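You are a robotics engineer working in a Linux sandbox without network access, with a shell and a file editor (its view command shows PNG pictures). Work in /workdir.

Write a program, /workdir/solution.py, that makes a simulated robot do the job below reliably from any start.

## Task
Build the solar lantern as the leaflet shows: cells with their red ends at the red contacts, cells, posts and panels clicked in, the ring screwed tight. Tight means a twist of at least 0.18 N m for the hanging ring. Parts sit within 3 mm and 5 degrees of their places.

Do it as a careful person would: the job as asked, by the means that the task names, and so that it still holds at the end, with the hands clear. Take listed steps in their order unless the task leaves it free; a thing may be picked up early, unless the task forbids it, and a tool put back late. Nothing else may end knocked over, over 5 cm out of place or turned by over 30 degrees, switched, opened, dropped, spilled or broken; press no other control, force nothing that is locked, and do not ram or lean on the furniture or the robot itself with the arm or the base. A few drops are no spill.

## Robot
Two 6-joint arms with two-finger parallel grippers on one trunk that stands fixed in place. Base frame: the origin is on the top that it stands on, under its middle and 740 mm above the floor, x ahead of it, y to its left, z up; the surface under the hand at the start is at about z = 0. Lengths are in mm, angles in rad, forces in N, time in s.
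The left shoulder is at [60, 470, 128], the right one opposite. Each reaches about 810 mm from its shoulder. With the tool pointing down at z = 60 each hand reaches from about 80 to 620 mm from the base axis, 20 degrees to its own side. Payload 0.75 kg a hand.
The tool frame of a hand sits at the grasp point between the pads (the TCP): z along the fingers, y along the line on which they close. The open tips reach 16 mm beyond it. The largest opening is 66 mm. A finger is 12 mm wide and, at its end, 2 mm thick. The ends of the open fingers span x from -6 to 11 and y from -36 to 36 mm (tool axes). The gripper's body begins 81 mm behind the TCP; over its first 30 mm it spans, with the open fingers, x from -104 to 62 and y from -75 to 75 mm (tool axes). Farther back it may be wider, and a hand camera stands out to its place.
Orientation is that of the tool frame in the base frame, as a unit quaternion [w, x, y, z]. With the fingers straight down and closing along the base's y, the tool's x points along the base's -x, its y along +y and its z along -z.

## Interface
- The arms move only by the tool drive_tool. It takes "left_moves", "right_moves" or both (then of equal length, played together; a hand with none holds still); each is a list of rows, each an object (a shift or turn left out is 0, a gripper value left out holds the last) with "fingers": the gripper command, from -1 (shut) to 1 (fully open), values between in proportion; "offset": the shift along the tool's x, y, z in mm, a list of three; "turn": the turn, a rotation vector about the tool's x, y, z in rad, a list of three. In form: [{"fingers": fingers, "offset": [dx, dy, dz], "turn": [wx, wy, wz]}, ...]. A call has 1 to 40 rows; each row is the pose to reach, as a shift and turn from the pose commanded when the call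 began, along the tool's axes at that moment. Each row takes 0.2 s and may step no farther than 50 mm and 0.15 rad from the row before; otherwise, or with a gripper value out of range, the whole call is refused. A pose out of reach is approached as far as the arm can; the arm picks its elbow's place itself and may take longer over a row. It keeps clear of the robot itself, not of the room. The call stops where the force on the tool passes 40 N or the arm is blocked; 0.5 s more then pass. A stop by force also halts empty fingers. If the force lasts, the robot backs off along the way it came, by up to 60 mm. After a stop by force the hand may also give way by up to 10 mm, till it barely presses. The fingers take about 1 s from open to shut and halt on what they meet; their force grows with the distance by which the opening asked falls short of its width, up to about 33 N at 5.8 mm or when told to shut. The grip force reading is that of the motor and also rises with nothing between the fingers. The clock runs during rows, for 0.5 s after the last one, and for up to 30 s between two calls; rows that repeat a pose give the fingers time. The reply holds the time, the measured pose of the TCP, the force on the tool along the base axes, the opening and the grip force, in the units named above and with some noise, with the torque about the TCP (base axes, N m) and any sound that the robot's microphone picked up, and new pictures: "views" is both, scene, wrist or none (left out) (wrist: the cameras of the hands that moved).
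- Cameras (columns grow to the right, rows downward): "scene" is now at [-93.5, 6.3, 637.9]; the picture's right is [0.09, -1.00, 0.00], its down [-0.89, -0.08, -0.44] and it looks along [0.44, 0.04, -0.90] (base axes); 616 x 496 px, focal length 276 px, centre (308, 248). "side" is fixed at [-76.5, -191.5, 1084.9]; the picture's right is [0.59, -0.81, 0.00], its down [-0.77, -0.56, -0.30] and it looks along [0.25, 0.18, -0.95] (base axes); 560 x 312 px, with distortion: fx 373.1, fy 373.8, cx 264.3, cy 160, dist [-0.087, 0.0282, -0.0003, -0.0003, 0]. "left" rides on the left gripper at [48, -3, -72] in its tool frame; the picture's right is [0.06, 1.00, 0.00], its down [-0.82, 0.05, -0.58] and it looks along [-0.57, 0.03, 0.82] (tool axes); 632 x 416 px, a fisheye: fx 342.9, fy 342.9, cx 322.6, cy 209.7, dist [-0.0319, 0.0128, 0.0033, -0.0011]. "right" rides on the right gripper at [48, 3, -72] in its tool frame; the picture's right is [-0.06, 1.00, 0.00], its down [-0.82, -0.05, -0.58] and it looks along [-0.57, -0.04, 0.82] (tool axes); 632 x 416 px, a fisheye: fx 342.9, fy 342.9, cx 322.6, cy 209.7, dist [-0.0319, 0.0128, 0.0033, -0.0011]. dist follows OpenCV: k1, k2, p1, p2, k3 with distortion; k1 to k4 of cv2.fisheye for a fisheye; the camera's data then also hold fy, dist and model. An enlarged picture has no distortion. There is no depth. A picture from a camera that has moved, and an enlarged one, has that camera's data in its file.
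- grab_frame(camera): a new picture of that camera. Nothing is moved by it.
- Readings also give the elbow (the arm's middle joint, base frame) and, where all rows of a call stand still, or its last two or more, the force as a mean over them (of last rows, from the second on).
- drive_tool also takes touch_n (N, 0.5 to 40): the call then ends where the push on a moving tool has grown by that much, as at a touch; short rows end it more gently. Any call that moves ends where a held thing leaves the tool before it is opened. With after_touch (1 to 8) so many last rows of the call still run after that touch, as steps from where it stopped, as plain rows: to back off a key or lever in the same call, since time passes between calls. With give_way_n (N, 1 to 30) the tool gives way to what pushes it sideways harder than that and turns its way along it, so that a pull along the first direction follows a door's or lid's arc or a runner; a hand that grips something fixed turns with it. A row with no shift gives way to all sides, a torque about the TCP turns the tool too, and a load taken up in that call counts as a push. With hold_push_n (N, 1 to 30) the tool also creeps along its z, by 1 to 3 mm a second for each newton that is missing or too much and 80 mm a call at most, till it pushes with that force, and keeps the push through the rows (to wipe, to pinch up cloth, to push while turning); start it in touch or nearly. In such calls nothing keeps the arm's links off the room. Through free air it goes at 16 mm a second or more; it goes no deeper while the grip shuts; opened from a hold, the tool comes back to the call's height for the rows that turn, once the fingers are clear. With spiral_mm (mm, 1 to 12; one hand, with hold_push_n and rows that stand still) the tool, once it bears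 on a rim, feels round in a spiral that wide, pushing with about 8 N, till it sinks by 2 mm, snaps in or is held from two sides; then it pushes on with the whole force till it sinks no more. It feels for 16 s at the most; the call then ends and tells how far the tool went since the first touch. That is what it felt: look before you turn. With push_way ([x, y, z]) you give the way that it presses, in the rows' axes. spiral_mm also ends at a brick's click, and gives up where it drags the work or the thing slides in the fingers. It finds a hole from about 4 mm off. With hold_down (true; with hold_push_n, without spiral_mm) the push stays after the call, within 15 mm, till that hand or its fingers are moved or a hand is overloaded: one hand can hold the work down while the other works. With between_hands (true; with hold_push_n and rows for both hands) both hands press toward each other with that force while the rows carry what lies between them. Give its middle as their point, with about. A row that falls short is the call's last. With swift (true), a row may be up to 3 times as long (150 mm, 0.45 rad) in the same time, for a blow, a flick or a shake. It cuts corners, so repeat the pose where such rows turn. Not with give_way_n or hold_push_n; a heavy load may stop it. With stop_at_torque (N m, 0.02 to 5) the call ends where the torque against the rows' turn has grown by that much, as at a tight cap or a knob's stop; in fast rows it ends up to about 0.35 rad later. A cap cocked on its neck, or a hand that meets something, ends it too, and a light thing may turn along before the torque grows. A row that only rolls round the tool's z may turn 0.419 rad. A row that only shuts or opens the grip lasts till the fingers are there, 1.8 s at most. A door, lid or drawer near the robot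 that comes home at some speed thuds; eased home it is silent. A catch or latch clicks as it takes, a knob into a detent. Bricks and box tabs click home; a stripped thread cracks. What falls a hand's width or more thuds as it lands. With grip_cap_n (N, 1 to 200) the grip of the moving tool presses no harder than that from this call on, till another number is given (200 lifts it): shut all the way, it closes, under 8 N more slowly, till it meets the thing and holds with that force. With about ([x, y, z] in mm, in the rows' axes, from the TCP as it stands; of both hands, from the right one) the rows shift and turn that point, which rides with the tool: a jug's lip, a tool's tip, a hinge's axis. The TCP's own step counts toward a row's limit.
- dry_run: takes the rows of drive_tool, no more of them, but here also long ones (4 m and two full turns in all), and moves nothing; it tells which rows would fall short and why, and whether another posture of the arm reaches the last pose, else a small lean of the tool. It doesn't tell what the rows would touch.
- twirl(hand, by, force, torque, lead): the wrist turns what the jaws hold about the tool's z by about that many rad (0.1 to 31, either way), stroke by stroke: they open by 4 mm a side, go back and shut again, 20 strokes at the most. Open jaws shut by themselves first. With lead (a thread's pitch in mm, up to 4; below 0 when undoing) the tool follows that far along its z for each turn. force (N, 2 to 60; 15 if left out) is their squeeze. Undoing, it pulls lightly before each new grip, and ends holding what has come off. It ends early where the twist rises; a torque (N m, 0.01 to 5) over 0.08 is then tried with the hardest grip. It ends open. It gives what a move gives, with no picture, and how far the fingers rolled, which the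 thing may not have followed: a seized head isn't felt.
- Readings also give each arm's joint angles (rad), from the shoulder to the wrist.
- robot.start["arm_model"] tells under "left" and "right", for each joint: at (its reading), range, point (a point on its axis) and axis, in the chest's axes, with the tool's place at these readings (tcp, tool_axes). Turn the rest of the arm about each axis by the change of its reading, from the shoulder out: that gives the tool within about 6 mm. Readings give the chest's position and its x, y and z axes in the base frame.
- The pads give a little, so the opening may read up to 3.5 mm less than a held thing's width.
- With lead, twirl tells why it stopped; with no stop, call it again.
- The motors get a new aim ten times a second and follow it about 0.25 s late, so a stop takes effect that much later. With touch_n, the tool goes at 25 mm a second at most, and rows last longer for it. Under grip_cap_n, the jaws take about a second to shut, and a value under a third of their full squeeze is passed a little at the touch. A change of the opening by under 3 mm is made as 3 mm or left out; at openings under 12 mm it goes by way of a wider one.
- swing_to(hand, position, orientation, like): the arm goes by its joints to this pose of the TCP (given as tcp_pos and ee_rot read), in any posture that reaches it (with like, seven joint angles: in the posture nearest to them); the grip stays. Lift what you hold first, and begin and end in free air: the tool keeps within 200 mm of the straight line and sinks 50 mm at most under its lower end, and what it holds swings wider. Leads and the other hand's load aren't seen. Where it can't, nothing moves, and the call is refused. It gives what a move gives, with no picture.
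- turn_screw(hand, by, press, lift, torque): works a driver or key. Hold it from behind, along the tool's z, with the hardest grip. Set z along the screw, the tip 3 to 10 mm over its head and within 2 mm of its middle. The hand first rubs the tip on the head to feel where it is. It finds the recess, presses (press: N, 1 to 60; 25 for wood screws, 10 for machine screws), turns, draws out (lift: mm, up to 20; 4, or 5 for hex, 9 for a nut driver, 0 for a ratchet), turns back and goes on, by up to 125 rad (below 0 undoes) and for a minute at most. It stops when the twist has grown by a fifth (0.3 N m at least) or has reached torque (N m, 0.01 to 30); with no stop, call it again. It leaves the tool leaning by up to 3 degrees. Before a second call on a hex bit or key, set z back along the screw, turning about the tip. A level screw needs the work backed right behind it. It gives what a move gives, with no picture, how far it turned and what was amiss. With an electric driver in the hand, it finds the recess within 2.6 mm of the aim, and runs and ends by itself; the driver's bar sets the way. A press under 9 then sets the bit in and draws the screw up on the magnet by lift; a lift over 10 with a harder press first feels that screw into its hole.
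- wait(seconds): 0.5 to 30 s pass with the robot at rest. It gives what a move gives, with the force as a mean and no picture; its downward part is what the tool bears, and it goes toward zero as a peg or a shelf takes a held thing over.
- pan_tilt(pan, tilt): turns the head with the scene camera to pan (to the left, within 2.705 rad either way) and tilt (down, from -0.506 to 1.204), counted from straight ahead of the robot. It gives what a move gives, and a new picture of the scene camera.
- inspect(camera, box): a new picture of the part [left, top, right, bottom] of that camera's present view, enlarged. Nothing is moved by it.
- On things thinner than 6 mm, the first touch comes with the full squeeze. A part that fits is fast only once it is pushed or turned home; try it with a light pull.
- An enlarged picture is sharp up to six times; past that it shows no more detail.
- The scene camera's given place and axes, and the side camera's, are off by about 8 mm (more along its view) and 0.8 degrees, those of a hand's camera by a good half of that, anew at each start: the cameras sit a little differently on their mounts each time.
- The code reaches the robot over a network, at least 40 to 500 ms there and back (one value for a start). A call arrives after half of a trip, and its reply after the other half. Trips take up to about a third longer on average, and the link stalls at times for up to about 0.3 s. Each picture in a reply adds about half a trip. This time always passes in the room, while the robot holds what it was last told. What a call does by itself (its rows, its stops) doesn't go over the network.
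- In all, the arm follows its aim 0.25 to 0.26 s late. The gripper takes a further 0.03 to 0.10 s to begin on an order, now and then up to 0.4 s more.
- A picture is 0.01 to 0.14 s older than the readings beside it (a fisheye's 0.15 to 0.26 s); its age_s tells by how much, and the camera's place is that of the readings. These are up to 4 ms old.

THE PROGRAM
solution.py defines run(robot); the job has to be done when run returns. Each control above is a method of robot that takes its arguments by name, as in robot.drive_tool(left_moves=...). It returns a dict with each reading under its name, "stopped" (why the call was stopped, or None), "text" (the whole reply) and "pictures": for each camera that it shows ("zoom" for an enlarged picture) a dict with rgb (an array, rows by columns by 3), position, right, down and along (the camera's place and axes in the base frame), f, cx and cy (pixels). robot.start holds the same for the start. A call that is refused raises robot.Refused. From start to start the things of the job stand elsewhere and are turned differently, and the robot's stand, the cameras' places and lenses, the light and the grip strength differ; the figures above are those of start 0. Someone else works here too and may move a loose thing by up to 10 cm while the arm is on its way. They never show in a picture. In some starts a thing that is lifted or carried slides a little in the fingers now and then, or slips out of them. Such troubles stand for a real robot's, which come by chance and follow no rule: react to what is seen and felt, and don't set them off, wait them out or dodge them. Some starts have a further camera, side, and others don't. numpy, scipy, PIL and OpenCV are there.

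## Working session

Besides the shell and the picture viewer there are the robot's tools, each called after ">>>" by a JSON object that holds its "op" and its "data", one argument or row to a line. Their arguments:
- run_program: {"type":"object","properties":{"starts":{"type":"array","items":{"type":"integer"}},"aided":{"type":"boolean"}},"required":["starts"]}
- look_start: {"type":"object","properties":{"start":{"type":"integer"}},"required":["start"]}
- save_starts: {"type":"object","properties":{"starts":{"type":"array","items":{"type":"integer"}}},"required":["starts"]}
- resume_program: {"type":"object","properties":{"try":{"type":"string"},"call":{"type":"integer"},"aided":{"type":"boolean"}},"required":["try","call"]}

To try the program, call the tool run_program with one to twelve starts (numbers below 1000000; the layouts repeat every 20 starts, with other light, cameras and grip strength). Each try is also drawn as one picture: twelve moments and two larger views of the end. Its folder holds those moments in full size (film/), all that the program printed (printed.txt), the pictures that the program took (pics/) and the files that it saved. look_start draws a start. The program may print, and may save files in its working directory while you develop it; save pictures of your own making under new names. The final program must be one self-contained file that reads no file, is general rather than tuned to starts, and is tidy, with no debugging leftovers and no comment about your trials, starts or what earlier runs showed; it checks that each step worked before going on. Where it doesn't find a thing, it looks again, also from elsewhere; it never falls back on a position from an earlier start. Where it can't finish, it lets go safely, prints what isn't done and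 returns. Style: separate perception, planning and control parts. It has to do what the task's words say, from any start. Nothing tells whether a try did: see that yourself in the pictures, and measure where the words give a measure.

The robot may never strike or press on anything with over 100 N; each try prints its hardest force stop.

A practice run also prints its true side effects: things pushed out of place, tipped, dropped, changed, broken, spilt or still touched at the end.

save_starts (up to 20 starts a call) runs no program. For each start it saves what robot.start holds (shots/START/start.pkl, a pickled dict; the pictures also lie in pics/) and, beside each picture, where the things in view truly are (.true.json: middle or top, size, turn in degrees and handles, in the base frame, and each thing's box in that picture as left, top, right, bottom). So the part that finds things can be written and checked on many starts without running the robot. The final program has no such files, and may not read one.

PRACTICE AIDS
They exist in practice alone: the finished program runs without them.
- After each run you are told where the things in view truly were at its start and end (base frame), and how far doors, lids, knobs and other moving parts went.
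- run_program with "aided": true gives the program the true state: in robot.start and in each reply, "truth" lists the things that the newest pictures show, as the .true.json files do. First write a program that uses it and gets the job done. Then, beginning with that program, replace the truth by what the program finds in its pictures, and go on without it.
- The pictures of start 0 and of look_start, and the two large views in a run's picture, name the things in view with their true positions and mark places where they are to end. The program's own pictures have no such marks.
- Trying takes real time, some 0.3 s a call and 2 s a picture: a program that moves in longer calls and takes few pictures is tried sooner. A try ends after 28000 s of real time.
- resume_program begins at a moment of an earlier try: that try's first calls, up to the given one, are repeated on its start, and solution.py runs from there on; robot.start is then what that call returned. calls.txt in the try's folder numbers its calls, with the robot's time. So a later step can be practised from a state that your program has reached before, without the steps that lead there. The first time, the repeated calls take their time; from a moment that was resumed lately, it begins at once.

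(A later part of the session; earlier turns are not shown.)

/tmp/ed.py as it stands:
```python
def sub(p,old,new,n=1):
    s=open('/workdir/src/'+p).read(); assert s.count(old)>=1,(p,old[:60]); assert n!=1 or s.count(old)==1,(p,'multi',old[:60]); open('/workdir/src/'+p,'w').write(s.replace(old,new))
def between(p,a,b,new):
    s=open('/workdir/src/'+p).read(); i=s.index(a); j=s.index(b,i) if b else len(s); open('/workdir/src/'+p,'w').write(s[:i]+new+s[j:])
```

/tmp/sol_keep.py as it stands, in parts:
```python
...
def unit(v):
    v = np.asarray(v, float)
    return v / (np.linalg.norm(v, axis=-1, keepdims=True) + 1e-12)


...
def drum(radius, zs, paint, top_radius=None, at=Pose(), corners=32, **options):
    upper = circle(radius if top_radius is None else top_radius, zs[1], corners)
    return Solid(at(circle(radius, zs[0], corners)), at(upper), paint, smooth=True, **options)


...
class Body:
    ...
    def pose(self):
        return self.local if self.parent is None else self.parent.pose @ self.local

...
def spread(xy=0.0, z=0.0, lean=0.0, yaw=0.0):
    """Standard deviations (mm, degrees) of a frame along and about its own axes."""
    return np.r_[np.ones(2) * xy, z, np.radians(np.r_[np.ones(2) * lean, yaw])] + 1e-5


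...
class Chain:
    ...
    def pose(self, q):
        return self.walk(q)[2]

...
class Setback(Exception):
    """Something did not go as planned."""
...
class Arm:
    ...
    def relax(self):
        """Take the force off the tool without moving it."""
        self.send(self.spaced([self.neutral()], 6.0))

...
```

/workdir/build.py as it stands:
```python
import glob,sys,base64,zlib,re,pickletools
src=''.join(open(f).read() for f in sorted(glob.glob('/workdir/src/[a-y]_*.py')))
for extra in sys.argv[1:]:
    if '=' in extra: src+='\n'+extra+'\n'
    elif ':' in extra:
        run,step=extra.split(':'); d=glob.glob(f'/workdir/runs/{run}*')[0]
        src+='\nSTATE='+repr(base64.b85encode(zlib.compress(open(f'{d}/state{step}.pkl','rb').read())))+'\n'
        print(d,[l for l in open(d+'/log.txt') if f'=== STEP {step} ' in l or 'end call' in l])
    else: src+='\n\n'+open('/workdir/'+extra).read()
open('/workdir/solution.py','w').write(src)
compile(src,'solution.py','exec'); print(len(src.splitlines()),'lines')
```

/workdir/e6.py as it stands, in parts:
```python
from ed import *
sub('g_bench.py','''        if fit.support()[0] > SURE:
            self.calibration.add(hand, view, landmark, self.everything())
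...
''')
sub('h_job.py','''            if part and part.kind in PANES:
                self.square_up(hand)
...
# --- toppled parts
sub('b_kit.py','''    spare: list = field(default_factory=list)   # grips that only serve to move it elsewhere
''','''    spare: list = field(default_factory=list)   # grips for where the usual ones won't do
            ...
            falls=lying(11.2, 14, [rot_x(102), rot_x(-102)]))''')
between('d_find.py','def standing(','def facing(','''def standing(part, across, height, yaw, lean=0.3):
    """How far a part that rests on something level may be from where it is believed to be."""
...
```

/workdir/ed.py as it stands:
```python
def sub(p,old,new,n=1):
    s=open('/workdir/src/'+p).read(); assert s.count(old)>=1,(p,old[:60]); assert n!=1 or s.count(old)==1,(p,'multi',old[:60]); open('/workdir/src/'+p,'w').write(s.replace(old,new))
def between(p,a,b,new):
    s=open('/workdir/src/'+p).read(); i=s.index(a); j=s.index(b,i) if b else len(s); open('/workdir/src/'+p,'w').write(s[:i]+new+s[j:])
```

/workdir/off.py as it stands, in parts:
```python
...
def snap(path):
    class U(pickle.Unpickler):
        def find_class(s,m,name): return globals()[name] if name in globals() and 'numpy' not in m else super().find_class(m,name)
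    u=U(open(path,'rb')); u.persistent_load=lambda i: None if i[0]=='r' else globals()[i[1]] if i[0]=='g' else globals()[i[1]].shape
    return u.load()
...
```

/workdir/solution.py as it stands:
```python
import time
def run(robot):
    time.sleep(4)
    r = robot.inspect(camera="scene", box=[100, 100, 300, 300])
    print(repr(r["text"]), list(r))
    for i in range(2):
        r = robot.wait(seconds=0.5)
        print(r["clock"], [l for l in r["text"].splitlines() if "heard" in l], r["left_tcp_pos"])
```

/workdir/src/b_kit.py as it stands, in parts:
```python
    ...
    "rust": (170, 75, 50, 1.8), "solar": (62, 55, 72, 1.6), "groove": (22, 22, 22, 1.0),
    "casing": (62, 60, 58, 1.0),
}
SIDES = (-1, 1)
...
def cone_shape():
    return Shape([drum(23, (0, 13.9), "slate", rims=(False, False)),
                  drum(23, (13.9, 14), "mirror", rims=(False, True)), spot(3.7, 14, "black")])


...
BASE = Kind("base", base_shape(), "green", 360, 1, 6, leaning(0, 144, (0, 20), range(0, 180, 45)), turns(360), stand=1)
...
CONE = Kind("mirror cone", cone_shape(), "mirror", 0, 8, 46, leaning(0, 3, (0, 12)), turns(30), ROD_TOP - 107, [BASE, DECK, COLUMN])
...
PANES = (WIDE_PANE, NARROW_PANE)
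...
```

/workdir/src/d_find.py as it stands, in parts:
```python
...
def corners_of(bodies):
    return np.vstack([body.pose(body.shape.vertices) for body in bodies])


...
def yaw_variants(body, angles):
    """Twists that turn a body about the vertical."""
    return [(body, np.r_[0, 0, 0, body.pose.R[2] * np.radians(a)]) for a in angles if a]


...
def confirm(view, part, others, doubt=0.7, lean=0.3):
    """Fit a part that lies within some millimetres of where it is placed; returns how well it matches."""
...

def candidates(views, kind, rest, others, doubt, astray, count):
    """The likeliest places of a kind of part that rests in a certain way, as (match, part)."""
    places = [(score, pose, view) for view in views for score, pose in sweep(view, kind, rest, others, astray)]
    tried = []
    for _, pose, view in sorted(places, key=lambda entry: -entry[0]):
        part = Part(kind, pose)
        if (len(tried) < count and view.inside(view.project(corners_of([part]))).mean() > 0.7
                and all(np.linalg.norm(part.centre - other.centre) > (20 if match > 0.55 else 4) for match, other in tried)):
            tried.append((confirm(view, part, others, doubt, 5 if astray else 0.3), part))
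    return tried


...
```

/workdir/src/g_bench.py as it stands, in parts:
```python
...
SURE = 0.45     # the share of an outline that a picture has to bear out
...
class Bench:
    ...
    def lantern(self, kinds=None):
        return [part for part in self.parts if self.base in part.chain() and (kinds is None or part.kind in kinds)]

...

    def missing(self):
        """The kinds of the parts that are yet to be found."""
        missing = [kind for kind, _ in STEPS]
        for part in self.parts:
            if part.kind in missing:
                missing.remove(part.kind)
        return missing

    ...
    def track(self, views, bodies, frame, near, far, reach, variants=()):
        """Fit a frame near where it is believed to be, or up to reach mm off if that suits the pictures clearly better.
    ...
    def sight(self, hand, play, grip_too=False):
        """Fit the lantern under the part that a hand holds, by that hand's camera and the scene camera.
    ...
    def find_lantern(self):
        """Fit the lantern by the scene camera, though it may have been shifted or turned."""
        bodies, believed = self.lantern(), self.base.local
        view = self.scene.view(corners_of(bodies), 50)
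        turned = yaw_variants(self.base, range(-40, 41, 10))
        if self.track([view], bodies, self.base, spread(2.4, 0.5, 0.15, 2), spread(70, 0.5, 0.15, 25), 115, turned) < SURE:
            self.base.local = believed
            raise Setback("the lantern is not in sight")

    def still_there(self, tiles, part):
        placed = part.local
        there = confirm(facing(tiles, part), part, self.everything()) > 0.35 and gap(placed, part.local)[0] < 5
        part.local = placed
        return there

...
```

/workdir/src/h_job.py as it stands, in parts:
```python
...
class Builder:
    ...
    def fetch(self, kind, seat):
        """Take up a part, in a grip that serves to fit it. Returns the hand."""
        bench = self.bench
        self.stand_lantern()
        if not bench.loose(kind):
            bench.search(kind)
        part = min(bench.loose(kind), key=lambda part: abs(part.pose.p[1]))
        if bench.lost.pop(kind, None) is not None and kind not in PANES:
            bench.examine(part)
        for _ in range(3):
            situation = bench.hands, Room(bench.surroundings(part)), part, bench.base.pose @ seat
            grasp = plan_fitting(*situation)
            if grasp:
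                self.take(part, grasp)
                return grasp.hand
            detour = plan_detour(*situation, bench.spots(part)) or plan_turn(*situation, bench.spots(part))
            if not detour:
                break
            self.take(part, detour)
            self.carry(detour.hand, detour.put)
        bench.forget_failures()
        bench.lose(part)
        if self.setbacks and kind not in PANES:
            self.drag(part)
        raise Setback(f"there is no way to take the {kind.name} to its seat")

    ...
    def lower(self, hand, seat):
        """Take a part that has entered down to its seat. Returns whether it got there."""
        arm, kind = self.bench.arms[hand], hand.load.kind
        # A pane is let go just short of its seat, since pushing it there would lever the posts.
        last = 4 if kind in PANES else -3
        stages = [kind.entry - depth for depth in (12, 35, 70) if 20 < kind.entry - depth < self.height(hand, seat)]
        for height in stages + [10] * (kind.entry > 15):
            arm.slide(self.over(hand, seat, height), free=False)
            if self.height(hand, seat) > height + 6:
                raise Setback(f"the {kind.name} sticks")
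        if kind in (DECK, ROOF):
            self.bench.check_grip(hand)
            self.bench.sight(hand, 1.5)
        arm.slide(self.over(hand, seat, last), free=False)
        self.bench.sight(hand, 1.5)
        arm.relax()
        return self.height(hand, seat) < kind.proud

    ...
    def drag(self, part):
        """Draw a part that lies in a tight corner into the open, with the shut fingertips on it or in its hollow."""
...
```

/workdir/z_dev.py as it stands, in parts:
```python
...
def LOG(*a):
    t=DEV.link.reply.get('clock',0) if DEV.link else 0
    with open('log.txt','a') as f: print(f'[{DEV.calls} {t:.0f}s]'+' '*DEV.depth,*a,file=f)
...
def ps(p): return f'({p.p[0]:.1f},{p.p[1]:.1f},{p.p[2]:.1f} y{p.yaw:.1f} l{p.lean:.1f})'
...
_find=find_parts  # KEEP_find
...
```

```bash
cd /workdir; cat src/e_kin.py
```

```text
# ---------------------------------------------------------------- planning: kinematics

JOINTS = [0, 1, 3, 4, 5, 6]
ELBOW_LIMIT = -548.0    # a wall stands to the right of the work top


class Chain:
    """An arm's six joints as its motors reckon them."""

    def __init__(self, model, chest):
        self.zero = np.array(model["at"])[JOINTS]
        self.limits = np.array(model["range"])[JOINTS]
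        self.points = np.array(model["point"])[JOINTS] + chest
        self.axes = unit(np.array(model["axis"])[JOINTS])
        self.tip = Pose(np.add(model["tcp"], chest), from_axes(*model["tool_axes"]))
        self.handedness = np.sign(self.axes[5] @ self.tip.R[:, 2])     # of the last joint, about the tool's z

    def walk(self, q):
        """The joints' axes and points, and the tool's pose."""
        R, shift = np.eye(3), np.zeros(3)
        axes, points = np.empty((6, 3)), np.empty((6, 3))
        for i, angle in enumerate(q - self.zero):
            axes[i], points[i] = R @ self.axes[i], R @ self.points[i] + shift
            R = R @ rot(self.axes[i] * angle)
            shift = points[i] - R @ self.points[i]
        return axes, points, Pose(shift, R) @ self.tip

    def pose(self, q):
        return self.walk(q)[2]

    def jacobian(self, q, point):
        """How a point that rides with the tool shifts and turns with each joint."""
        axes, points, _ = self.walk(q)
        return np.vstack([np.cross(axes, point - points).T, axes.T])

    def sharpened(self, q, tcp):
        """The joints' coarse readings, changed by as little as makes them agree with the tool's finer one."""
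        return q + np.linalg.pinv(self.jacobian(q, np.array(tcp))[:3]) @ (tcp - self.pose(q).p)

    def weight(self, q):
        """The torques, in N m, that the arm's own weight puts on its joints."""
        axes, points, tool = self.walk(q)
        torques = np.zeros(6)
        for newtons, place, carriers in ((6.5, points[2], 2), (2.0, points[4], 3), (7.0, tool([-8, 0, -125]), 6)):
            torques[:carriers] -= newtons * np.cross(axes, place - points)[:carriers, 2] / 1000
        return torques

    def seed(self, pose):
        """Joints that reach toward the pose with the elbow up."""
        foot = self.points[0]
        azimuth = [np.arctan2(p[1] - foot[1], p[0] - foot[0]) for p in (pose([0, 0, -200]), self.points[4])]
        waist = self.zero[0] + self.axes[0, 2] * wrap(azimuth[0] - azimuth[1], 2 * np.pi)
        q = np.array([waist, 0, 1.6, 0, 1.5, 0])
        axes, _, tool = self.walk(q)
        between = tool.R.T @ pose.R
        q[5] = np.arctan2(between[1, 0] - between[0, 1], between[0, 0] + between[1, 1]) * (axes[5] @ tool.R[:, 2])
        return q

    def solve(self, pose, near=None):
        """The joints for a pose, next to near if that is given; None if there are none."""
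        q = self.seed(pose) if near is None else np.array(near, float)
        for _ in range(25):
            axes, points, tool = self.walk(q)
            miss = np.r_[(pose.p - tool.p) / 300, rotvec(pose.R @ tool.R.T)]
            if np.abs(miss).max() < 1e-6:
                return q if near is not None else np.r_[q[:5], wrap(q[5], 2 * np.pi)]
            J = np.vstack([np.cross(axes, tool.p - points).T / 300, axes.T])
            step = np.linalg.solve(J.T @ J + 1e-6 * np.eye(6), J.T @ miss)
            q += step * min(1.0, 0.5 / np.abs(step).max())
        return None


class Hand:
    """Where one gripper truly is: its chain, with the joints' offsets that were found by sight."""

    def __init__(self, side, start):
        self.side = side
        self.chain = Chain(start["arm_model"][side], np.array(start["chest position"]))
        self.offsets = np.zeros(6)
        self.q, self.width, self.load = self.chain.zero, WIDEST, None
        self.tool = Body(palm_shape())
        self.mount = self.chain.tip.inv() @ camera_pose(start["pictures"][side])
        self.camera = Body(lens_shape(), self.mount, self.tool)
        self.fingers = [Body(finger_shape(s), parent=self.tool) for s in SIDES]
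        self.pinch = Body(local=PINCH, parent=self.tool)
        self.bodies = [self.tool, self.camera] + self.fingers
        self.failures = []      # poses in which it has lately failed to take something
        self.update(self.q, WIDEST)

    @property
    def foot(self):
        return self.chain.points[0] * [1, 1, 0]

    @property
    def grip(self):
        """The tool's pose in the frame of the part that it holds."""
        return (self.pinch.local @ self.load.local).inv()

    def update(self, q, width):
        self.q, self.width = q, width
        self.tool.local = self.pose_at(q)
        for s, finger in zip(SIDES, self.fingers):
            finger.local = Pose([0, s * width / 2, 0])

    def hold(self, part, grip):
        self.load, self.pinch.local = part, PINCH
        part.parent, part.local = self.pinch, PINCH.inv() @ grip.inv()

    def drop(self):
        """The load has gone; till it is seen again it is taken to lie below."""
        part, pose = self.load, self.load.pose
        self.load, part.parent, part.local = None, None, flat(*pose.p[:2], part.kind.rest, pose.yaw)

    def pose_at(self, q):
        return self.chain.pose(q + self.offsets)

    def joints_for(self, pose, near=None):
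        """The motor angles that put the tool at this pose, or None."""
        true = self.chain.solve(pose, None if near is None else near + self.offsets)
        return None if true is None else true - self.offsets

    def leeway(self, q):
        """How far, in rad, a posture is from the joints' limits, a straight elbow or wrist, the wall and the mast."""
        if q is None:
            return -1.0
        points, limits = self.chain.walk(q + self.offsets)[1], self.chain.limits
        forearm = np.linspace(points[2], points[4], 5)
        mast = np.linalg.norm(np.cross(forearm - MAST.p, MAST.R[:, 2]), axis=1).min()
        spare = min(points[2][1] - ELBOW_LIMIT, mast - 110)
        return min(*(q - limits[:, 0]), *(limits[:, 1] - q), (q[2] - 0.4) / 3, q[4] - 0.3, spare / 300)

    def reaches(self, pose):
        """Whether the tool can get to a nearby pose."""
        return self.leeway(self.joints_for(pose, self.q)) > -0.04

    def pieces(self, pose, width=None, loaded=True):
        """The shapes and poses of the gripper, and of its load, with the tool at this pose."""
        width = self.width if width is None else width
        pieces = [(self.tool.shape, pose), (self.camera.shape, pose @ self.camera.local)]
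        pieces += [(finger.shape, pose @ Pose([0, s * width / 2, 0])) for s, finger in zip(SIDES, self.fingers)]
        if loaded and self.load:
            pieces.append((self.load.shape, pose @ self.grip.inv()))
        return pieces

    def imagined(self, pose, width, part=None, grip=None):
        """A copy of this hand at another pose, to plan with."""
        ghost = copy.copy(self)
        ghost.q, ghost.width = self.joints_for(pose), width
        ghost.pinch, ghost.load = Body(), part and Body(part.shape, grip.inv())
        return ghost

    def azimuth(self, point):
        """The direction, in degrees, from the shoulder to a point."""
        return np.degrees(np.arctan2(point[1] - self.foot[1], point[0] - self.foot[0]))


# ---------------------------------------------------------------- planning: room, routes and grips

FOOT_RIM = 118.0
WORK_PLACE = np.array([205.0, 25.0, BASE.rest])
SLACK = 2.5     # how far the jaws open to let go
SIDESTEPS = [np.zeros(3)] + [rot_z(a) @ [r, 0, 0] for r in (25, 55, 110) for a in (180, 135, -135, 0, 90, -90, 45, -45)]


class Room:
    """Everything that a hand has to keep clear of."""

    def __init__(self, bodies):
        self.things = [(body.shape, body.pose.inv(), body.centre, body.pose(body.shape.skin)) for body in bodies]

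    def clearance(self, pieces, enough=15.0):
        least = enough
        for shape, pose in pieces:
            corners, centre, into_piece = pose(shape.vertices), pose(shape.centre), pose.inv()
            low, high = corners.min(0) - enough, corners.max(0) + enough
            least = min(least, corners[:, 2].min())
            for other, into_other, middle, skin in self.things:
                if np.linalg.norm(middle - centre) < shape.radius + other.radius + enough:
                    near = skin[((skin > low) & (skin < high)).all(1)]
                    if len(near):
                        least = min(least, shape.clearance(into_piece(near)).min())
                    least = min(least, other.clearance(into_other(corners)).min())
        return least


def stride(a, b):
    """The length of a step between two poses, with a turn counted at 200 mm a radian."""
    distance, angle = gap(a, b)
    return max(distance, 200 * np.radians(angle))


def straight(hand, q, goal):
    """Postures along a straight line from posture q to a pose; None if it leaves the arm's reach."""
    start, path = hand.pose_at(q), [q]
    for share in np.linspace(0, 1, int(stride(start, goal) / 8) + 2)[1:]:
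        path.append(hand.joints_for(start.toward(goal, share), path[-1]))
        if path[-1] is None:
            return None
    return path


def plan_route(hand, room, goal):
    """Postures from the present one to the goal, with as wide a berth as can be had; None if there are none."""
    return next(filter(None, (route_over(hand, room, goal, margin) for margin in (12.0, 7.0, 4.0))), None)


def route_over(hand, room, goal, margin):
    """Up as far as need be, across, and down."""
    ends = [hand.q, hand.joints_for(goal)]
    if hand.leeway(ends[1]) < 0:
        return None
    poses = [hand.pose_at(q) for q in ends]

    def clear(path, wanted):
        return (all(hand.leeway(q) > min(0, hand.leeway(hand.q)) - 0.02 for q in path)
                and all(room.clearance(hand.pieces(hand.pose_at(q))) >= wanted for q in path))

    def climb(q, pose, height):
        least = min(margin, room.clearance(hand.pieces(pose)) - 1.5)
        for aside in SIDESTEPS:
            above = pose.shifted(rot_z(hand.azimuth(pose.p)) @ aside).raised(max(0, height - pose.p[2]))
            if clear([hand.joints_for(above, q)], margin):
                path = straight(hand, q, above)
                if path and clear(path[1:-1], least):
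                    return path
        return None

    lowest = min(pose.p[2] for pose in poses)
    for height in np.arange(lowest, max(lowest + 100, 360), 25):
        up = climb(ends[0], poses[0], height)
        down = up and climb(ends[1], poses[1], height)
        if down:
            count = int(np.abs(down[-1] - up[-1]) @ [30, 25, 20, 12, 12, 7]) + 3
            across = list(np.linspace(up[-1], down[-1], count))
            if clear(across, margin - 1):
                return up + across[1:-1] + down[::-1]
    return None


def ease(hand, room, stations, brush=0.0):
    """How well the hand fits at each (pose, opening) of a list: more is better, below 0 it doesn't.

    It may brush things by so many mm."""
    q, leeway = None, 0.25
    for pose, _ in stations:
        q = hand.joints_for(pose, q)
        leeway = min(leeway, hand.leeway(q))
        if leeway < 0.02 - 0.008 * brush:
            return -1.0
    clearance = brush + min(room.clearance(hand.pieces(pose, width, loaded=False), 8.0) for pose, width in stations)
    return -1.0 if clearance < 0.2 else 1 + np.sqrt(clearance) + 4 * leeway - 0.15 * abs(q[3]) - 0.05 * abs(q[5])


def headroom(room, part):
    """How far a part has to rise to be clear of everything."""
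    return next((h for h in range(0, 160, 10) if room.clearance([(part.shape, part.pose.raised(h))]) > 4), 0)


def way_out(hand, part):
    """The tool's poses that lift a part. One that lies under the rim of the arm's foot is tipped up and drawn out first."""
    tool, skin = hand.tool.pose, part.pose(part.shape.skin)
    reach = np.linalg.norm(skin[:, :2] - hand.foot[:2], axis=1)
    if reach.min() > FOOT_RIM or skin[:, 2].max() > 35:
        return [tool.raised(25)]
    along = unit(part.pose.R[:, 0] * [1, 1, 0])
    along *= np.sign(along @ (part.centre - hand.foot))
    heel = Pose(skin[reach.argmin()])
    turn = np.cross(along, [0, 0, 1]) * 8 / (along @ (tool(FINGERTIP) - heel.p))
    tipped = (heel @ Pose(R=rot(turn)) @ heel.inv() @ tool).raised(2)
    drawn = tipped.shifted(along * (FOOT_RIM - reach.min() + 2))
    return [tipped, drawn, Pose(drawn.p, tool.R).raised(20)]


def backed(pose, distance):
    return pose @ Pose([0, 0, -distance])


def widest(hand, room, least):
    """How far the jaws can open where they are."""
    return next((w for w in np.arange(WIDEST, least, -6) if room.clearance(hand.pieces(hand.tool.pose, w)) > 5), least)


def taking(kind, tool):
    """The (pose, opening) pairs that a hand goes through to take a part."""
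    wide = min(kind.width + 12, WIDEST)
    return [(tool, wide), (tool.raised(25), kind.width), (backed(tool, 20), wide), (backed(tool, 45), WIDEST)]


def putting(kind, tool, entry):
    loose = kind.width + SLACK
    return [(tool, loose), (backed(tool, 15), loose), (backed(tool, 40), loose), (tool.raised(entry + kind.hover), kind.width)]


def ranked(hand, room, options, brush=0.0):
    """Those of the (choice, stations) options that fit, as (ease, choice), the easiest first."""
    eased = [(ease(hand, room, stations, brush), choice) for choice, stations in options]
    return sorted([entry for entry in eased if entry[0] >= 0], key=lambda entry: -entry[0])


def ways_to_put(hand, room, kind, grip, place, entry, brush=0.0):
    """The poses in which a part, so gripped, can be put in a place."""
    poses = [place @ Pose(R=R) for R in kind.alike]
    return ranked(hand, room, [(pose, putting(kind, pose @ grip, entry)) for pose in poses], brush)


@dataclass
class Grasp:
    hand: Hand
    grip: Pose      # the tool in the part's frame
    take: Pose      # the turn that relabels the part's frame before it is taken
    put: Pose       # where the part is to end


def ways_to_take(hand, room, part, grips):
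    """For each of the grips that a hand can get on a part: (grip, ease, the turn that relabels the part's frame)."""
    def options(grip):
        tools = [(Pose(R=R), part.pose @ Pose(R=R) @ grip) for R in part.kind.alike]
        return [(turn, taking(part.kind, tool)) for turn, tool in tools if all(stride(tool, old) > 30 for old in hand.failures)]

    best = [(grip, ranked(hand, room, options(grip))) for grip in grips]
    return [(grip, *takes[0]) for grip, takes in best if takes]


def plan_grasp(hand, room, part, takes, place, entry):
    """The best of a hand's ways to take a part that also puts it in a place, or None."""
    kind, grasps = part.kind, []
    for grip, taking_ease, turn in takes:
        for putting_ease, put in ways_to_put(hand, room, kind, grip, place, entry)[:1]:
            awkward = 0.02 * (180 - grip.lean) + 0.1 * np.linalg.norm(grip(FINGERTIP)[:2])
            grasps.append((taking_ease + putting_ease - awkward, Grasp(hand, grip, turn, put)))
    for _, grasp in sorted(grasps, key=lambda entry: -entry[0]):
        lift = max(25, headroom(room, part))
        laden = hand.imagined((part.pose @ grasp.take @ grasp.grip).raised(lift), kind.width, part, grasp.grip)
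        if laden.q is not None and plan_route(laden, room, (grasp.put @ grasp.grip).raised(entry + kind.hover)):
            return grasp
    return None


def plan_fitting(hands, room, part, seat):
    """A grasp that takes a part to its seat, or None."""
    nearest = sorted(hands, key=lambda hand: np.linalg.norm(hand.foot - [seat.p, part.pose.p], axis=1).sum())
    kind = part.kind
    grips = kind.spare if part.toppled and kind in (COLUMN, POST) else kind.grips
    grasps = (plan_grasp(hand, room, part, ways_to_take(hand, room, part, grips), seat, kind.entry) for hand in nearest)
    return next(filter(None, grasps), None)


def plan_approach(hand, room, seat):
    """The seat, turned so that the part in the hand can be brought to it with the most ease; None if it can't."""
    kind = hand.load.kind
    ways = [wound_back(hand, pose) if kind is RING else pose
            for _, pose in ways_to_put(hand, room, kind, hand.grip, seat, kind.entry, 2.0)]
    return next((pose for pose in ways if plan_route(hand, room, pose.raised(kind.entry + kind.hover) @ hand.grip)), None)


def relayings(hands, room, part, grips, rests, spots):
    """The grasps that set a part down on one of the spots, in one of its ways of resting."""
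    takes = {hand: ways_to_take(hand, room, part, grips) for hand in hands}
    for spot, hand, rest, turn in itertools.product(spots, hands, rests, (0, 35, -35, 90)):
        grasp = plan_grasp(hand, room, part, takes[hand], flat(*spot, 0, hand.azimuth(spot) + turn) @ rest, 0)
        if grasp:
            yield grasp


def plan_detour(hands, room, part, seat, spots):
    """A grasp that stands a part on one of the spots, from where a new grasp takes it to its seat.

    A spot is preferred from which that works even if the part is set down a little amiss."""
    kind, narrow = part.kind, None
    for grasp in relayings(hands, room, part, kind.grips + kind.spare, kind.upright, spots):
        if plan_fitting(hands, room, Part(kind, grasp.put), seat):
            if all(plan_fitting(hands, room, Part(kind, grasp.put @ flat(4 * s, 4 * t, 0, 6 * s)), seat) for s in SIDES for t in SIDES):
                return grasp
            narrow = narrow or grasp
    return narrow


def plan_turn(hands, room, part, seat, spots):
    """A grasp that lays a toppled part down anew, so that it can be righted."""
    for grasp in relayings(hands, room, part, part.kind.sideways if part.toppled else [], part.kind.falls, spots[::3]):
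        laid = Part(part.kind, grasp.put)
        if plan_fitting(hands, room, laid, seat) or plan_detour(hands, room, laid, seat, spots[::3]):
            return grasp
    return None


def plan_rest(hand, room, spots):
    """A place on one of the spots where the part in the hand can be set down, or None."""
    kind = hand.load.kind
    for rest, spot in itertools.product((kind.upright or [Pose()]) + kind.falls, spots):
        place = flat(*spot, 0, hand.azimuth(spot) if kind.falls else hand.load.pose.yaw) @ rest
        for _, pose in ways_to_put(hand, room, kind, hand.grip, place, 0, 2.0):
            if plan_route(hand, room, pose.raised(10) @ hand.grip):
                return pose
    return None


def wound_back(hand, place):
    """A round part's place, turned so that the wrist has its whole range left to screw it in."""
    q = hand.joints_for(place @ hand.grip)
    q[5] = -hand.chain.handedness * (hand.chain.limits[5, 1] - 0.2)
    return flat(*place.p, (hand.pose_at(q) @ hand.grip.inv()).yaw)


def summit(bodies, point):
    """The highest point of the bodies that lies straight over or under a point, or beside it by 2 mm; None if there is none."""
    above = point * [1, 1, 0] + [0, 0, 300]
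    depth = min(cast(bodies, above + [dx, 0, 0], np.array([[0, 0, -1.0]]))[0][0] for dx in (0, 2))
    return above - [0, 0, depth] if depth < 300 else None


def plan_push(hand, room, point, way=np.zeros(3)):
    """The tool's pose that sets the shut fingertips on a point from above, with room to go some way from there; or None."""
    for tilt in (0, 12, 24, 36):
        leans = [rot_z(a) @ rot_y(tilt) @ rot_z(-a) for a in range(0, 360, 45 if tilt else 360)]
        poses = [Pose(point, lean) @ grip(0, 0, hand.azimuth(point) + yaw) for lean in leans for yaw in range(0, 360, 45)]
        options = [(pose, [(pose.raised(6), 0), (pose.raised(20), 0), (pose.raised(6).shifted(way), 0)]) for pose in poses]
        for _, pose in ranked(hand, room, options, -2.5)[:3]:
            if plan_route(hand, room, pose.raised(20)):
                return pose
    return None


def ways_to_drag(part, bodies):
    """The shifts along the work top that take a part past the bodies; first those that leave a hand the most room over it."""
    skin = part.pose(part.shape.skin[::3]) + [0, 0, 2]
    least = min(3.0, berth(skin, bodies).min() - 1)
    ways = [way for way in circle(60, 0, 16) if 70 < (part.centre + way)[0] < 310
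            and all(berth(skin + share * way, bodies).min() > least for share in (0.3, 0.65, 1))]
    return sorted(ways, key=lambda way: -berth(part.centre + way + [[0, 0, 20], [0, 0, 90]], bodies).sum())


def tray_under(parts):
    """The tray that these parts wait on, taken to be a little wider than they stand."""
    corners = corners_of(parts)
    low, high = corners.min(0) - 20, corners.max(0) + 20
    return Body(Shape([block((low[0], high[0]), (low[1], high[1]), (0, TRAY_TOP), "slate")]))


def berth(points, bodies):
    """How far each point lies from the nearest of the bodies."""
    return np.min([body.shape.clearance(body.pose.inv()(points)) for body in bodies], axis=0)


def bare_spots(part, bodies):
    """Places on the work top with room to set a part down, those near the robot first."""
    grid = np.array([[x, y, 4.0] for x in range(90, 300, 20) for y in range(-200, 201, 20)])
    reach = np.linalg.norm((corners_of([part]) - part.centre)[:, :2], axis=1).max()
    free = (berth(grid, bodies) > max(33, 0.8 * reach + 5)) & (np.linalg.norm(grid - MAST.p, axis=1) > 100)
    return [point[:2] for point in grid[free]]


def plan_stand(base, bodies):
    """Where the lantern had best stand: as near to where both hands work at ease as there is room."""
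    footprint = base.shape.skin[base.shape.skin[:, 2] < 5]
    stand = base.pose
    for share in np.linspace(0, 1, 30)[1:]:
        further = base.pose.shifted((WORK_PLACE - base.pose.p) * [share, share, 0])
        if berth(further(footprint), bodies).min() < min(12, berth(stand(footprint), bodies).min()):
            break
        stand = further
    return stand


def gaze(hand, point, yaw, tilt, distance):
    """The tool's pose that shows a point in the camera's free half, just beyond the fingertips."""
    R = hand_down(yaw, tilt)
    return Pose(point - R @ (hand.camera.local.p * [1, 0, 1] + distance * unit([-0.38, 0, 1])), R)
```

```bash
cd /workdir; cp -r src src_bak_045; cat > /tmp/p.py <<'E'
from ed import *
sub('b_kit.py','''    "casing": (62, 60, 58, 1.0),
''','''    "casing": (62, 60, 58, 1.0), "sheen": (158, 166, 172, 2.5),
''')
sub('h_job.py','''        self.bench.sight(hand, 1.5)
        arm.relax()
        return''','''        # Pictures come without sounds, so nothing may be about to click while they are taken.
        arm.relax()
        self.bench.sight(hand, 1.5)
        return''')
sub('h_job.py','''        if self.setbacks and kind not in PANES:
            self.drag(part)''','''        if self.setbacks and kind not in PANES and not bench.on_lantern(part):
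            self.drag(part)''')
sub('g_bench.py','''    def missing(self):''','''    def on_lantern(self, part):
        return (np.abs(self.base.pose.inv()(part.centre)[:2]) < BASE.shape.vertices[:, :2].max(0)).all()

    def missing(self):''')
between('g_bench.py','''        bodies, believed = self.lantern(), self.base.local
''','''    def still_there''','''        bodies, believed = self.lantern(), self.base.local
        turned = yaw_variants(self.base, range(-40, 41, 10))
        for reach in (115, 230):
            view = self.scene.view(corners_of(bodies), 0.45 * reach)
            if self.track([view], bodies, self.base, spread(2.4, 0.5, 0.15, 2), spread(0.6 * reach, 0.5, 0.15, 25), reach, turned) >= SURE:
                return
            self.base.local = believed
        raise Setback("the lantern is not in sight")

''')
sub('d_find.py','''            tried.append((confirm(view, part, others, doubt, 5 if astray else 0.3), part))
''','''            match = confirm(view, part, others, doubt, 5 if astray else 0.3)
            tried.append((match * (not in_line(view, part, others)), part))
''')
sub('d_find.py','''def candidates(''','''def in_line(view, part, others):
    """Whether a view shows a known part of the same kind just where it shows this one."""
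    eye = view.camera.pose.p
    sights = [unit(body.centre - eye) for body in others if body.shape is part.shape]
    return any(np.linalg.norm(np.cross(sight, part.centre - eye)) < 6 for sight in sights)


def candidates(''')
E
python3 /tmp/p.py; cat > t_cone.py <<'E'
exec(open('/workdir/off.py').read()); LOG=lambda *a:None
import copy
files=sorted(glob.glob('runs/04[45]*/k/*_track_cone.pkl'))
seen={}; 
old=CONE.shape.solids[0].paint
for f in files:
    r=f.split('/')[1]; seen[r]=seen.get(r,0)+1
    if seen[r]>5 or (r<'045' and int(r[-2:])%3): continue
    out=[]
    for paint in ('slate','sheen'):
        CONE.shape.solids[0].paint=paint
        b,views,bodies,frame,*a=snap(f)
        s=b.track(views,bodies,frame,*a); out.append((s,bodies[0].pose))
    print(r,f[-19:-15],'held' if bodies[0].parent else 'free',f'{out[0][0]:.2f} {out[1][0]:.2f}',np.round(gap(out[0][1],out[1][1]),1),flush=True)
E
timeout 560 python3 t_cone.py
```

```text
044_start75 0291 free 0.91 0.91 [0.  0.1]
044_start75 0299 held 0.50 0.56 [0.1 0.2]
044_start75 0327 free 0.62 0.96 [0.  0.1]
044_start75 0332 free 0.43 0.79 [0.  0.1]
044_start75 0349 free 0.09 0.12 [2.1 0.1]
044_start78 0313 free 0.90 0.90 [0.  0.1]
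044_start78 0321 held 0.46 0.56 [0.2 0.5]
044_start78 0326 held 0.44 0.59 [0.1 0.3]
044_start84 0313 free 0.84 0.84 [0. 0.]
044_start84 0321 held 0.56 0.64 [0.  0.1]
044_start84 0325 held 0.44 0.53 [0.1 0.2]
045_start85 0297 free 0.83 0.83 [0. 0.]
045_start85 0305 held 0.61 0.61 [0. 0.]
045_start85 0320 free 0.60 0.88 [0.1 0.4]
045_start85 0325 free 0.58 0.84 [0. 0.]
045_start85 0333 held 0.70 0.82 [0.  0.1]
045_start86 0327 free 0.82 0.82 [0. 0.]
045_start86 0335 held 0.58 0.63 [0.  0.1]
045_start86 0350 free 0.94 1.00 [0. 0.]
045_start86 0355 free 0.73 0.99 [0.  0.1]
045_start86 0363 held 0.61 0.80 [0.  0.2]
045_start87 0324 free 0.86 0.86 [0.  0.1]
045_start87 0332 held 0.47 0.56 [0.  0.2]
045_start87 0347 free 0.79 0.88 [0.1 0.1]
045_start87 0365 free 0.81 0.88 [0.  0.1]
045_start87 0383 free 0.82 0.88 [0. 0.]
045_start88 0341 free 0.82 0.82 [0. 0.]
045_start88 0349 held 0.57 0.57 [0. 0.]
045_start88 0364 free 0.64 0.81 [0.2 0.4]
045_start88 0369 free 0.47 0.80 [0.1 0.1]
045_start88 0380 free 0.64 0.80 [0.3 0.4]
045_start91 0332 free 0.84 0.84 [0. 0.]
045_start91 0340 held 0.61 0.63 [0.  0.1]
045_start91 0355 free 0.52 0.87 [0.1 0.1]
045_start91 0366 free 0.51 0.86 [0.1 0.2]
045_start91 0377 free 0.51 0.87 [0.1 0.1]
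045_start92 0312 free 0.85 0.85 [0.  0.1]
045_start92 0320 held 0.53 0.60 [0.1 0.2]
045_start92 0335 free 0.88 0.99 [0.1 0.1]
045_start92 0340 free 0.00 0.00 [1.5 0. ]
045_start92 0351 free 0.97 0.99 [0.3 0.1]
045_start93 0540 free 0.82 0.82 [0. 0.]
045_start93 0548 held 0.56 0.63 [0.  0.1]
045_start93 0580 free 0.71 0.95 [0.1 0.3]
045_start93 0585 free 0.71 0.91 [0. 0.]
045_start93 0593 held 0.68 0.90 [0.  0.2]
045_start94 0336 free 0.79 0.79 [0. 0.]
045_start94 0345 held 0.53 0.62 [0.  0.1]
045_start94 0360 free 0.55 0.88 [0.  0.1]
045_start94 0371 free 0.55 0.88 [0.  0.1]
045_start94 0382 free 0.57 0.88 [0.1 0. ]
045_start95 0309 free 0.98 0.98 [0.  0.1]
045_start95 0317 held 0.54 0.55 [0.  0.1]
045_start95 0332 free 0.59 0.93 [0.2 0.1]
045_start95 0337 free 0.73 0.91 [0. 0.]
045_start95 0345 held 0.51 0.60 [2.9 2.3]
045_start96 0408 free 0.83 0.83 [0. 0.]
045_start96 0416 held 0.54 0.63 [0.  0.2]
045_start96 0436 free 0.72 0.88 [0.  0.1]
045_start96 0441 free 0.62 0.82 [0. 0.]
045_start96 0449 held 0.66 0.80 [0.1 0.1]
```

```bash
cd /workdir; cat > /tmp/p.py <<'E'
from ed import *
sub('b_kit.py','''drum(23, (0, 13.9), "slate",''','''drum(23, (0, 13.9), "sheen",''')
E
python3 /tmp/p.py; cat > t_cone2.py <<'E'
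exec(open('/workdir/off.py').read()); LOG=lambda *a:None
_c=confirm
for f in sorted(glob.glob('runs/045*/k/*_find.pkl')):
    b,views,kinds,others=snap(f)
    r=f.split('/')[1]
    if (r,tuple(kinds)) in globals().setdefault('S',set()) or kinds[0] in PANES: continue
    S.add((r,tuple(kinds)))
    out=[]
    def confirm(v,p,*a):
        m=_c(v,p,*a); out.append(round(m,2)); return m
    t=time.time(); res=_find(views,kinds,others,astray=True)
    print(r,f[-13:-9],[k.name for k in kinds],[ps(p.pose) for p in res],sorted(out)[::-1][:4],round(time.time()-t),flush=True)
E
timeout 560 python3 t_cone2.py; grep -h LANDED runs/045*/log.txt | cut -c1-200 | head -40
```

```text
045_start85 0157 ['cell', 'solar panel'] ['(65.0,316.5,19.7 y-86.1 l6.9)', '(15.0,-192.0,16.0 y-79.9 l6.8)'] [np.float64(0.83), np.float64(0.67), np.float64(0.57), np.float64(0.45)] 4
045_start85 0314 ['mirror cone', 'solar panel'] ['(22.5,-191.2,16.5 y-90.9 l6.9)', '(217.6,-245.5,19.2 y-0.5 l6.5)'] [np.float64(0.95), np.float64(0.71), np.float64(0.51), np.float64(0.43)] 4
045_start86 0344 ['mirror cone'] ['(220.2,-291.8,8.6 y-0.3 l13.2)'] [np.float64(0.85), np.float64(0.3), np.float64(0.3), np.float64(0.21)] 1
045_start87 0179 ['cell'] ['(73.8,278.5,20.0 y-29.2 l0.5)'] [np.float64(0.9), np.float64(0.74), np.float64(0.74), np.float64(0.7)] 1
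045_start87 0341 ['mirror cone'] ['(238.3,-90.4,7.6 y-0.5 l2.4)'] [np.float64(0.83), np.float64(0.5), np.float64(0.41), np.float64(0.3)] 1
045_start88 0136 ['cell'] ['(109.2,173.5,19.8 y-95.1 l1.5)'] [np.float64(0.73), np.float64(0.73), np.float64(0.66), np.float64(0.03)] 2
045_start88 0358 ['mirror cone'] ['(231.7,-244.7,18.8 y-0.7 l11.7)'] [np.float64(0.77), np.float64(0.27), np.float64(0.23), np.float64(0.22)] 1
045_start89 0176 ['cell'] ['(68.8,235.7,19.9 y64.5 l4.6)'] [np.float64(0.78), np.float64(0.77), np.float64(0.43), np.float64(0.43)] 1
045_start90 0198 ['cell'] ['(221.0,58.5,63.4 y-52.7 l5.5)'] [np.float64(0.8), np.float64(0.78), np.float64(0.78), np.float64(0.75)] 1
045_start91 0190 ['cell'] ['(118.8,90.1,19.1 y-89.5 l7.8)'] [np.float64(0.73), np.float64(0.66), np.float64(0.4), np.float64(0.27)] 2
045_start91 0349 ['mirror cone'] [] [np.float64(0.26), np.float64(0.26), np.float64(0.22), np.float64(0.22)] 2
045_start92 0173 ['cell'] ['(94.3,105.0,18.9 y-92.0 l5.1)'] [np.float64(0.75), np.float64(0.67), np.float64(0.6), np.float64(0.31)] 1
045_start92 0329 ['mirror cone'] ['(212.2,-85.5,7.8 y-0.5 l1.5)'] [np.float64(0.97), np.float64(0.4), np.float64(0.4), np.float64(0.24)] 1
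045_start93 0173 ['cell'] ['(109.4,264.7,19.9 y42.1 l2.5)'] [np.float64(0.64), np.float64(0.43), np.float64(0.42), np.float64(0.23)] 1
045_start93 0557 ['mirror cone'] ['(230.9,-246.5,18.6 y-0.5 l2.4)'] [np.float64(0.61), np.float64(0.31), np.float64(0.31), np.float64(0.17)] 1
045_start94 0354 ['mirror cone'] ['(234.5,-210.1,31.0 y-0.5 l0.5)'] [np.float64(0.76), np.float64(0.31), np.float64(0.3), np.float64(0.24)] 1
045_start95 0171 ['cell'] ['(113.0,97.1,19.6 y-99.7 l6.2)'] [np.float64(0.71), np.float64(0.49), np.float64(0.11), np.float64(0.1)] 1
045_start95 0326 ['mirror cone'] ['(234.5,-119.8,8.3 y0.3 l13.7)'] [np.float64(0.75), np.float64(0.3), np.float64(0.29), np.float64(0.29)] 1
045_start96 0225 ['cell'] ['(115.0,116.7,19.5 y-95.4 l6.2)'] [np.float64(0.71), np.float64(0.62), np.float64(0.31), np.float64(0.12)] 1
045_start96 0425 ['mirror cone'] ['(227.1,-251.2,18.6 y-0.5 l5.0)'] [np.float64(0.67), np.float64(0.42), np.float64(0.31), np.float64(0.27)] 1
[158 305s]  LANDED [([58.0, 317.0, 20.0], -85.0, 23, [5.0, 35.0]), ([218.0, 16.0, 16.0], -101.0, 9, [5.0, 27.0])] seen ['(65.0,316.5,19.7 y-86.0 l6.8)']
[315 568s]  LANDED [([218.0, -243.0, 27.0], -124.0, 8, [16.0, 38.0])] seen ['(223.8,-250.3,8.2 y-0.5 l4.2)']
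[670 1159s]  LANDED [([162.0, 27.0, 82.0], -101.0, 0, [40.0, 123.0]), ([258.0, 148.0, 13.0], -41.0, 73, [-1.0, 26.0]), ([233.0, 12.0, 82.0], -101.0, 0, [40.0, 123.0]), ([189.0, -25.0, 82.0], -11.0, 0,
[345 542s]  LANDED [([218.0, -290.0, 18.0], -54.0, 14, [3.0, 32.0])] seen ['(220.1,-291.8,8.7 y-0.2 l13.3)']
[682 1004s]  LANDED [([235.0, 40.0, 82.0], -76.0, 0, [40.0, 123.0]), ([205.0, 225.0, 57.0], -89.0, 19, [8.0, 107.0]), ([165.0, 22.0, 82.0], -76.0, 0, [40.0, 123.0]), ([212.0, -14.0, 82.0], 14.0, 0, [4
[180 312s]  LANDED [([76.0, 277.0, 17.0], -29.0, 29, [5.0, 29.0]), ([228.0, 27.0, 16.0], -75.0, 8, [5.0, 27.0])] seen ['(73.8,278.5,20.0 y-29.3 l0.5)']
[342 547s]  LANDED [([249.0, -94.0, 7.0], 111.0, 180, [0.0, 14.0])] seen ['(238.2,-90.5,7.6 y-0.5 l2.3)']
[137 257s]  LANDED [([63.0, 339.0, 20.0], -89.0, 0, [11.0, 29.0]), ([109.0, 176.0, 17.0], -95.0, 90, [8.0, 26.0])] seen ['(63.9,337.6,19.9 y-88.6 l0.1)', '(109.1,173.5,19.8 y-95.2 l2.6)']
[359 616s]  LANDED [([228.0, -244.0, 28.0], -35.0, 13, [14.0, 42.0])] seen ['(237.4,-248.8,8.5 y-0.8 l11.4)']
[177 341s]  LANDED [([69.0, 222.0, 18.0], -116.0, 33, [5.0, 32.0]), ([229.0, 30.0, 15.0], -75.0, 7, [5.0, 25.0])] seen ['(206.6,29.7,46.6 y-75.9 l2.5)']
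[191 344s]  LANDED [([121.0, 92.0, 9.0], -91.0, 8, [-1.0, 19.0]), ([225.0, 22.0, 16.0], -99.0, 3, [6.0, 26.0])] seen ['(118.9,90.1,19.1 y-89.5 l3.8)']
[350 575s]  LANDED [([229.0, -174.0, 26.0], 6.0, 3, [18.0, 34.0])] seen ['(236.3,-177.5,8.5 y-0.5 l0.7)']
[174 379s]  LANDED [([98.0, 103.0, 9.0], -93.0, 18, [-2.0, 20.0]), ([226.0, 19.0, 16.0], -105.0, 7, [5.0, 28.0])] seen ['(94.6,105.1,17.7 y-92.0 l8.9)']
[330 667s]  LANDED [([217.0, -90.0, 7.0], -162.0, 0, [0.0, 14.0])] seen ['(212.2,-85.5,7.8 y-0.5 l1.4)']
[701 1350s]  LANDED [([239.0, 17.0, 82.0], -105.0, 0, [40.0, 123.0]), ([193.0, -18.0, 82.0], -15.0, 0, [40.0, 123.0]), ([170.0, 36.0, 82.0], -105.0, 0, [40.0, 123.0]), ([310.0, 219.0, 7.0], -89.0, 98,
[174 296s]  LANDED [([99.0, 255.0, 17.0], -138.0, 114, [5.0, 29.0]), ([225.0, 23.0, 16.0], -107.0, 8, [5.0, 27.0])] seen ['(205.0,19.4,54.7 y-111.9 l12.3)']
[558 846s]  LANDED [([231.0, -246.0, 26.0], -135.0, 2, [19.0, 34.0])] seen []
[871 1276s]  LANDED [([238.0, 16.0, 82.0], -108.0, 0, [40.0, 123.0]), ([212.0, 228.0, 50.0], -88.0, 75, [8.0, 92.0]), ([170.0, 39.0, 82.0], -109.0, 0, [40.0, 123.0]), ([274.0, 228.0, 50.0], -87.0, 2, 
[135 268s]  LANDED [([34.0, 338.0, 20.0], -89.0, 0, [11.0, 29.0]), ([35.0, 224.0, 20.0], -89.0, 111, [8.0, 32.0])] seen ['(40.3,337.1,19.9 y-89.6 l0.1)', '(41.5,222.4,20.0 y-89.5 l0.0)']
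[355 627s]  LANDED [([230.0, -207.0, 38.0], -18.0, 0, [31.0, 45.0])] seen ['(241.7,-214.6,18.8 y-0.5 l2.3)']
[172 292s]  LANDED [([115.0, 97.0, 9.0], -99.0, 47, [-3.0, 22.0]), ([223.0, 19.0, 16.0], -107.0, 5, [6.0, 27.0])] seen ['(113.4,98.1,19.0 y-98.3 l1.3)']
[327 501s]  LANDED [([235.0, -122.0, 12.0], -119.0, 26, [-8.0, 32.0])] seen ['(234.6,-119.8,8.3 y0.4 l13.9)']
[678 980s]  LANDED [([168.0, 38.0, 82.0], -108.0, 0, [40.0, 123.0]), ([281.0, 151.0, 8.0], -160.0, 97, [0.0, 17.0]), ([237.0, 16.0, 82.0], -108.0, 0, [40.0, 123.0]), ([189.0, -17.0, 82.0], -18.0, 0, [
[226 391s]  LANDED [([117.0, 117.0, 9.0], -97.0, 160, [-2.0, 21.0]), ([227.0, 20.0, 15.0], -106.0, 6, [5.0, 25.0])] seen ['(115.0,116.8,19.6 y-95.4 l6.4)']
[426 684s]  LANDED [([225.0, -251.0, 27.0], -39.0, 5, [17.0, 36.0])] seen []
[767 1157s]  LANDED [([240.0, 15.0, 82.0], -106.0, 0, [40.0, 123.0]), ([193.0, -19.0, 82.0], -15.0, 0, [40.0, 123.0]), ([171.0, 35.0, 82.0], -106.0, 0, [40.0, 123.0]), ([263.0, 223.0, 49.0], -89.0, 5,
```

```bash
cd /workdir; python3 build.py z_dev.py x_job.py; python3 -c "import ast;ast.parse(open('solution.py').read())"
```

```text
2774 lines
```

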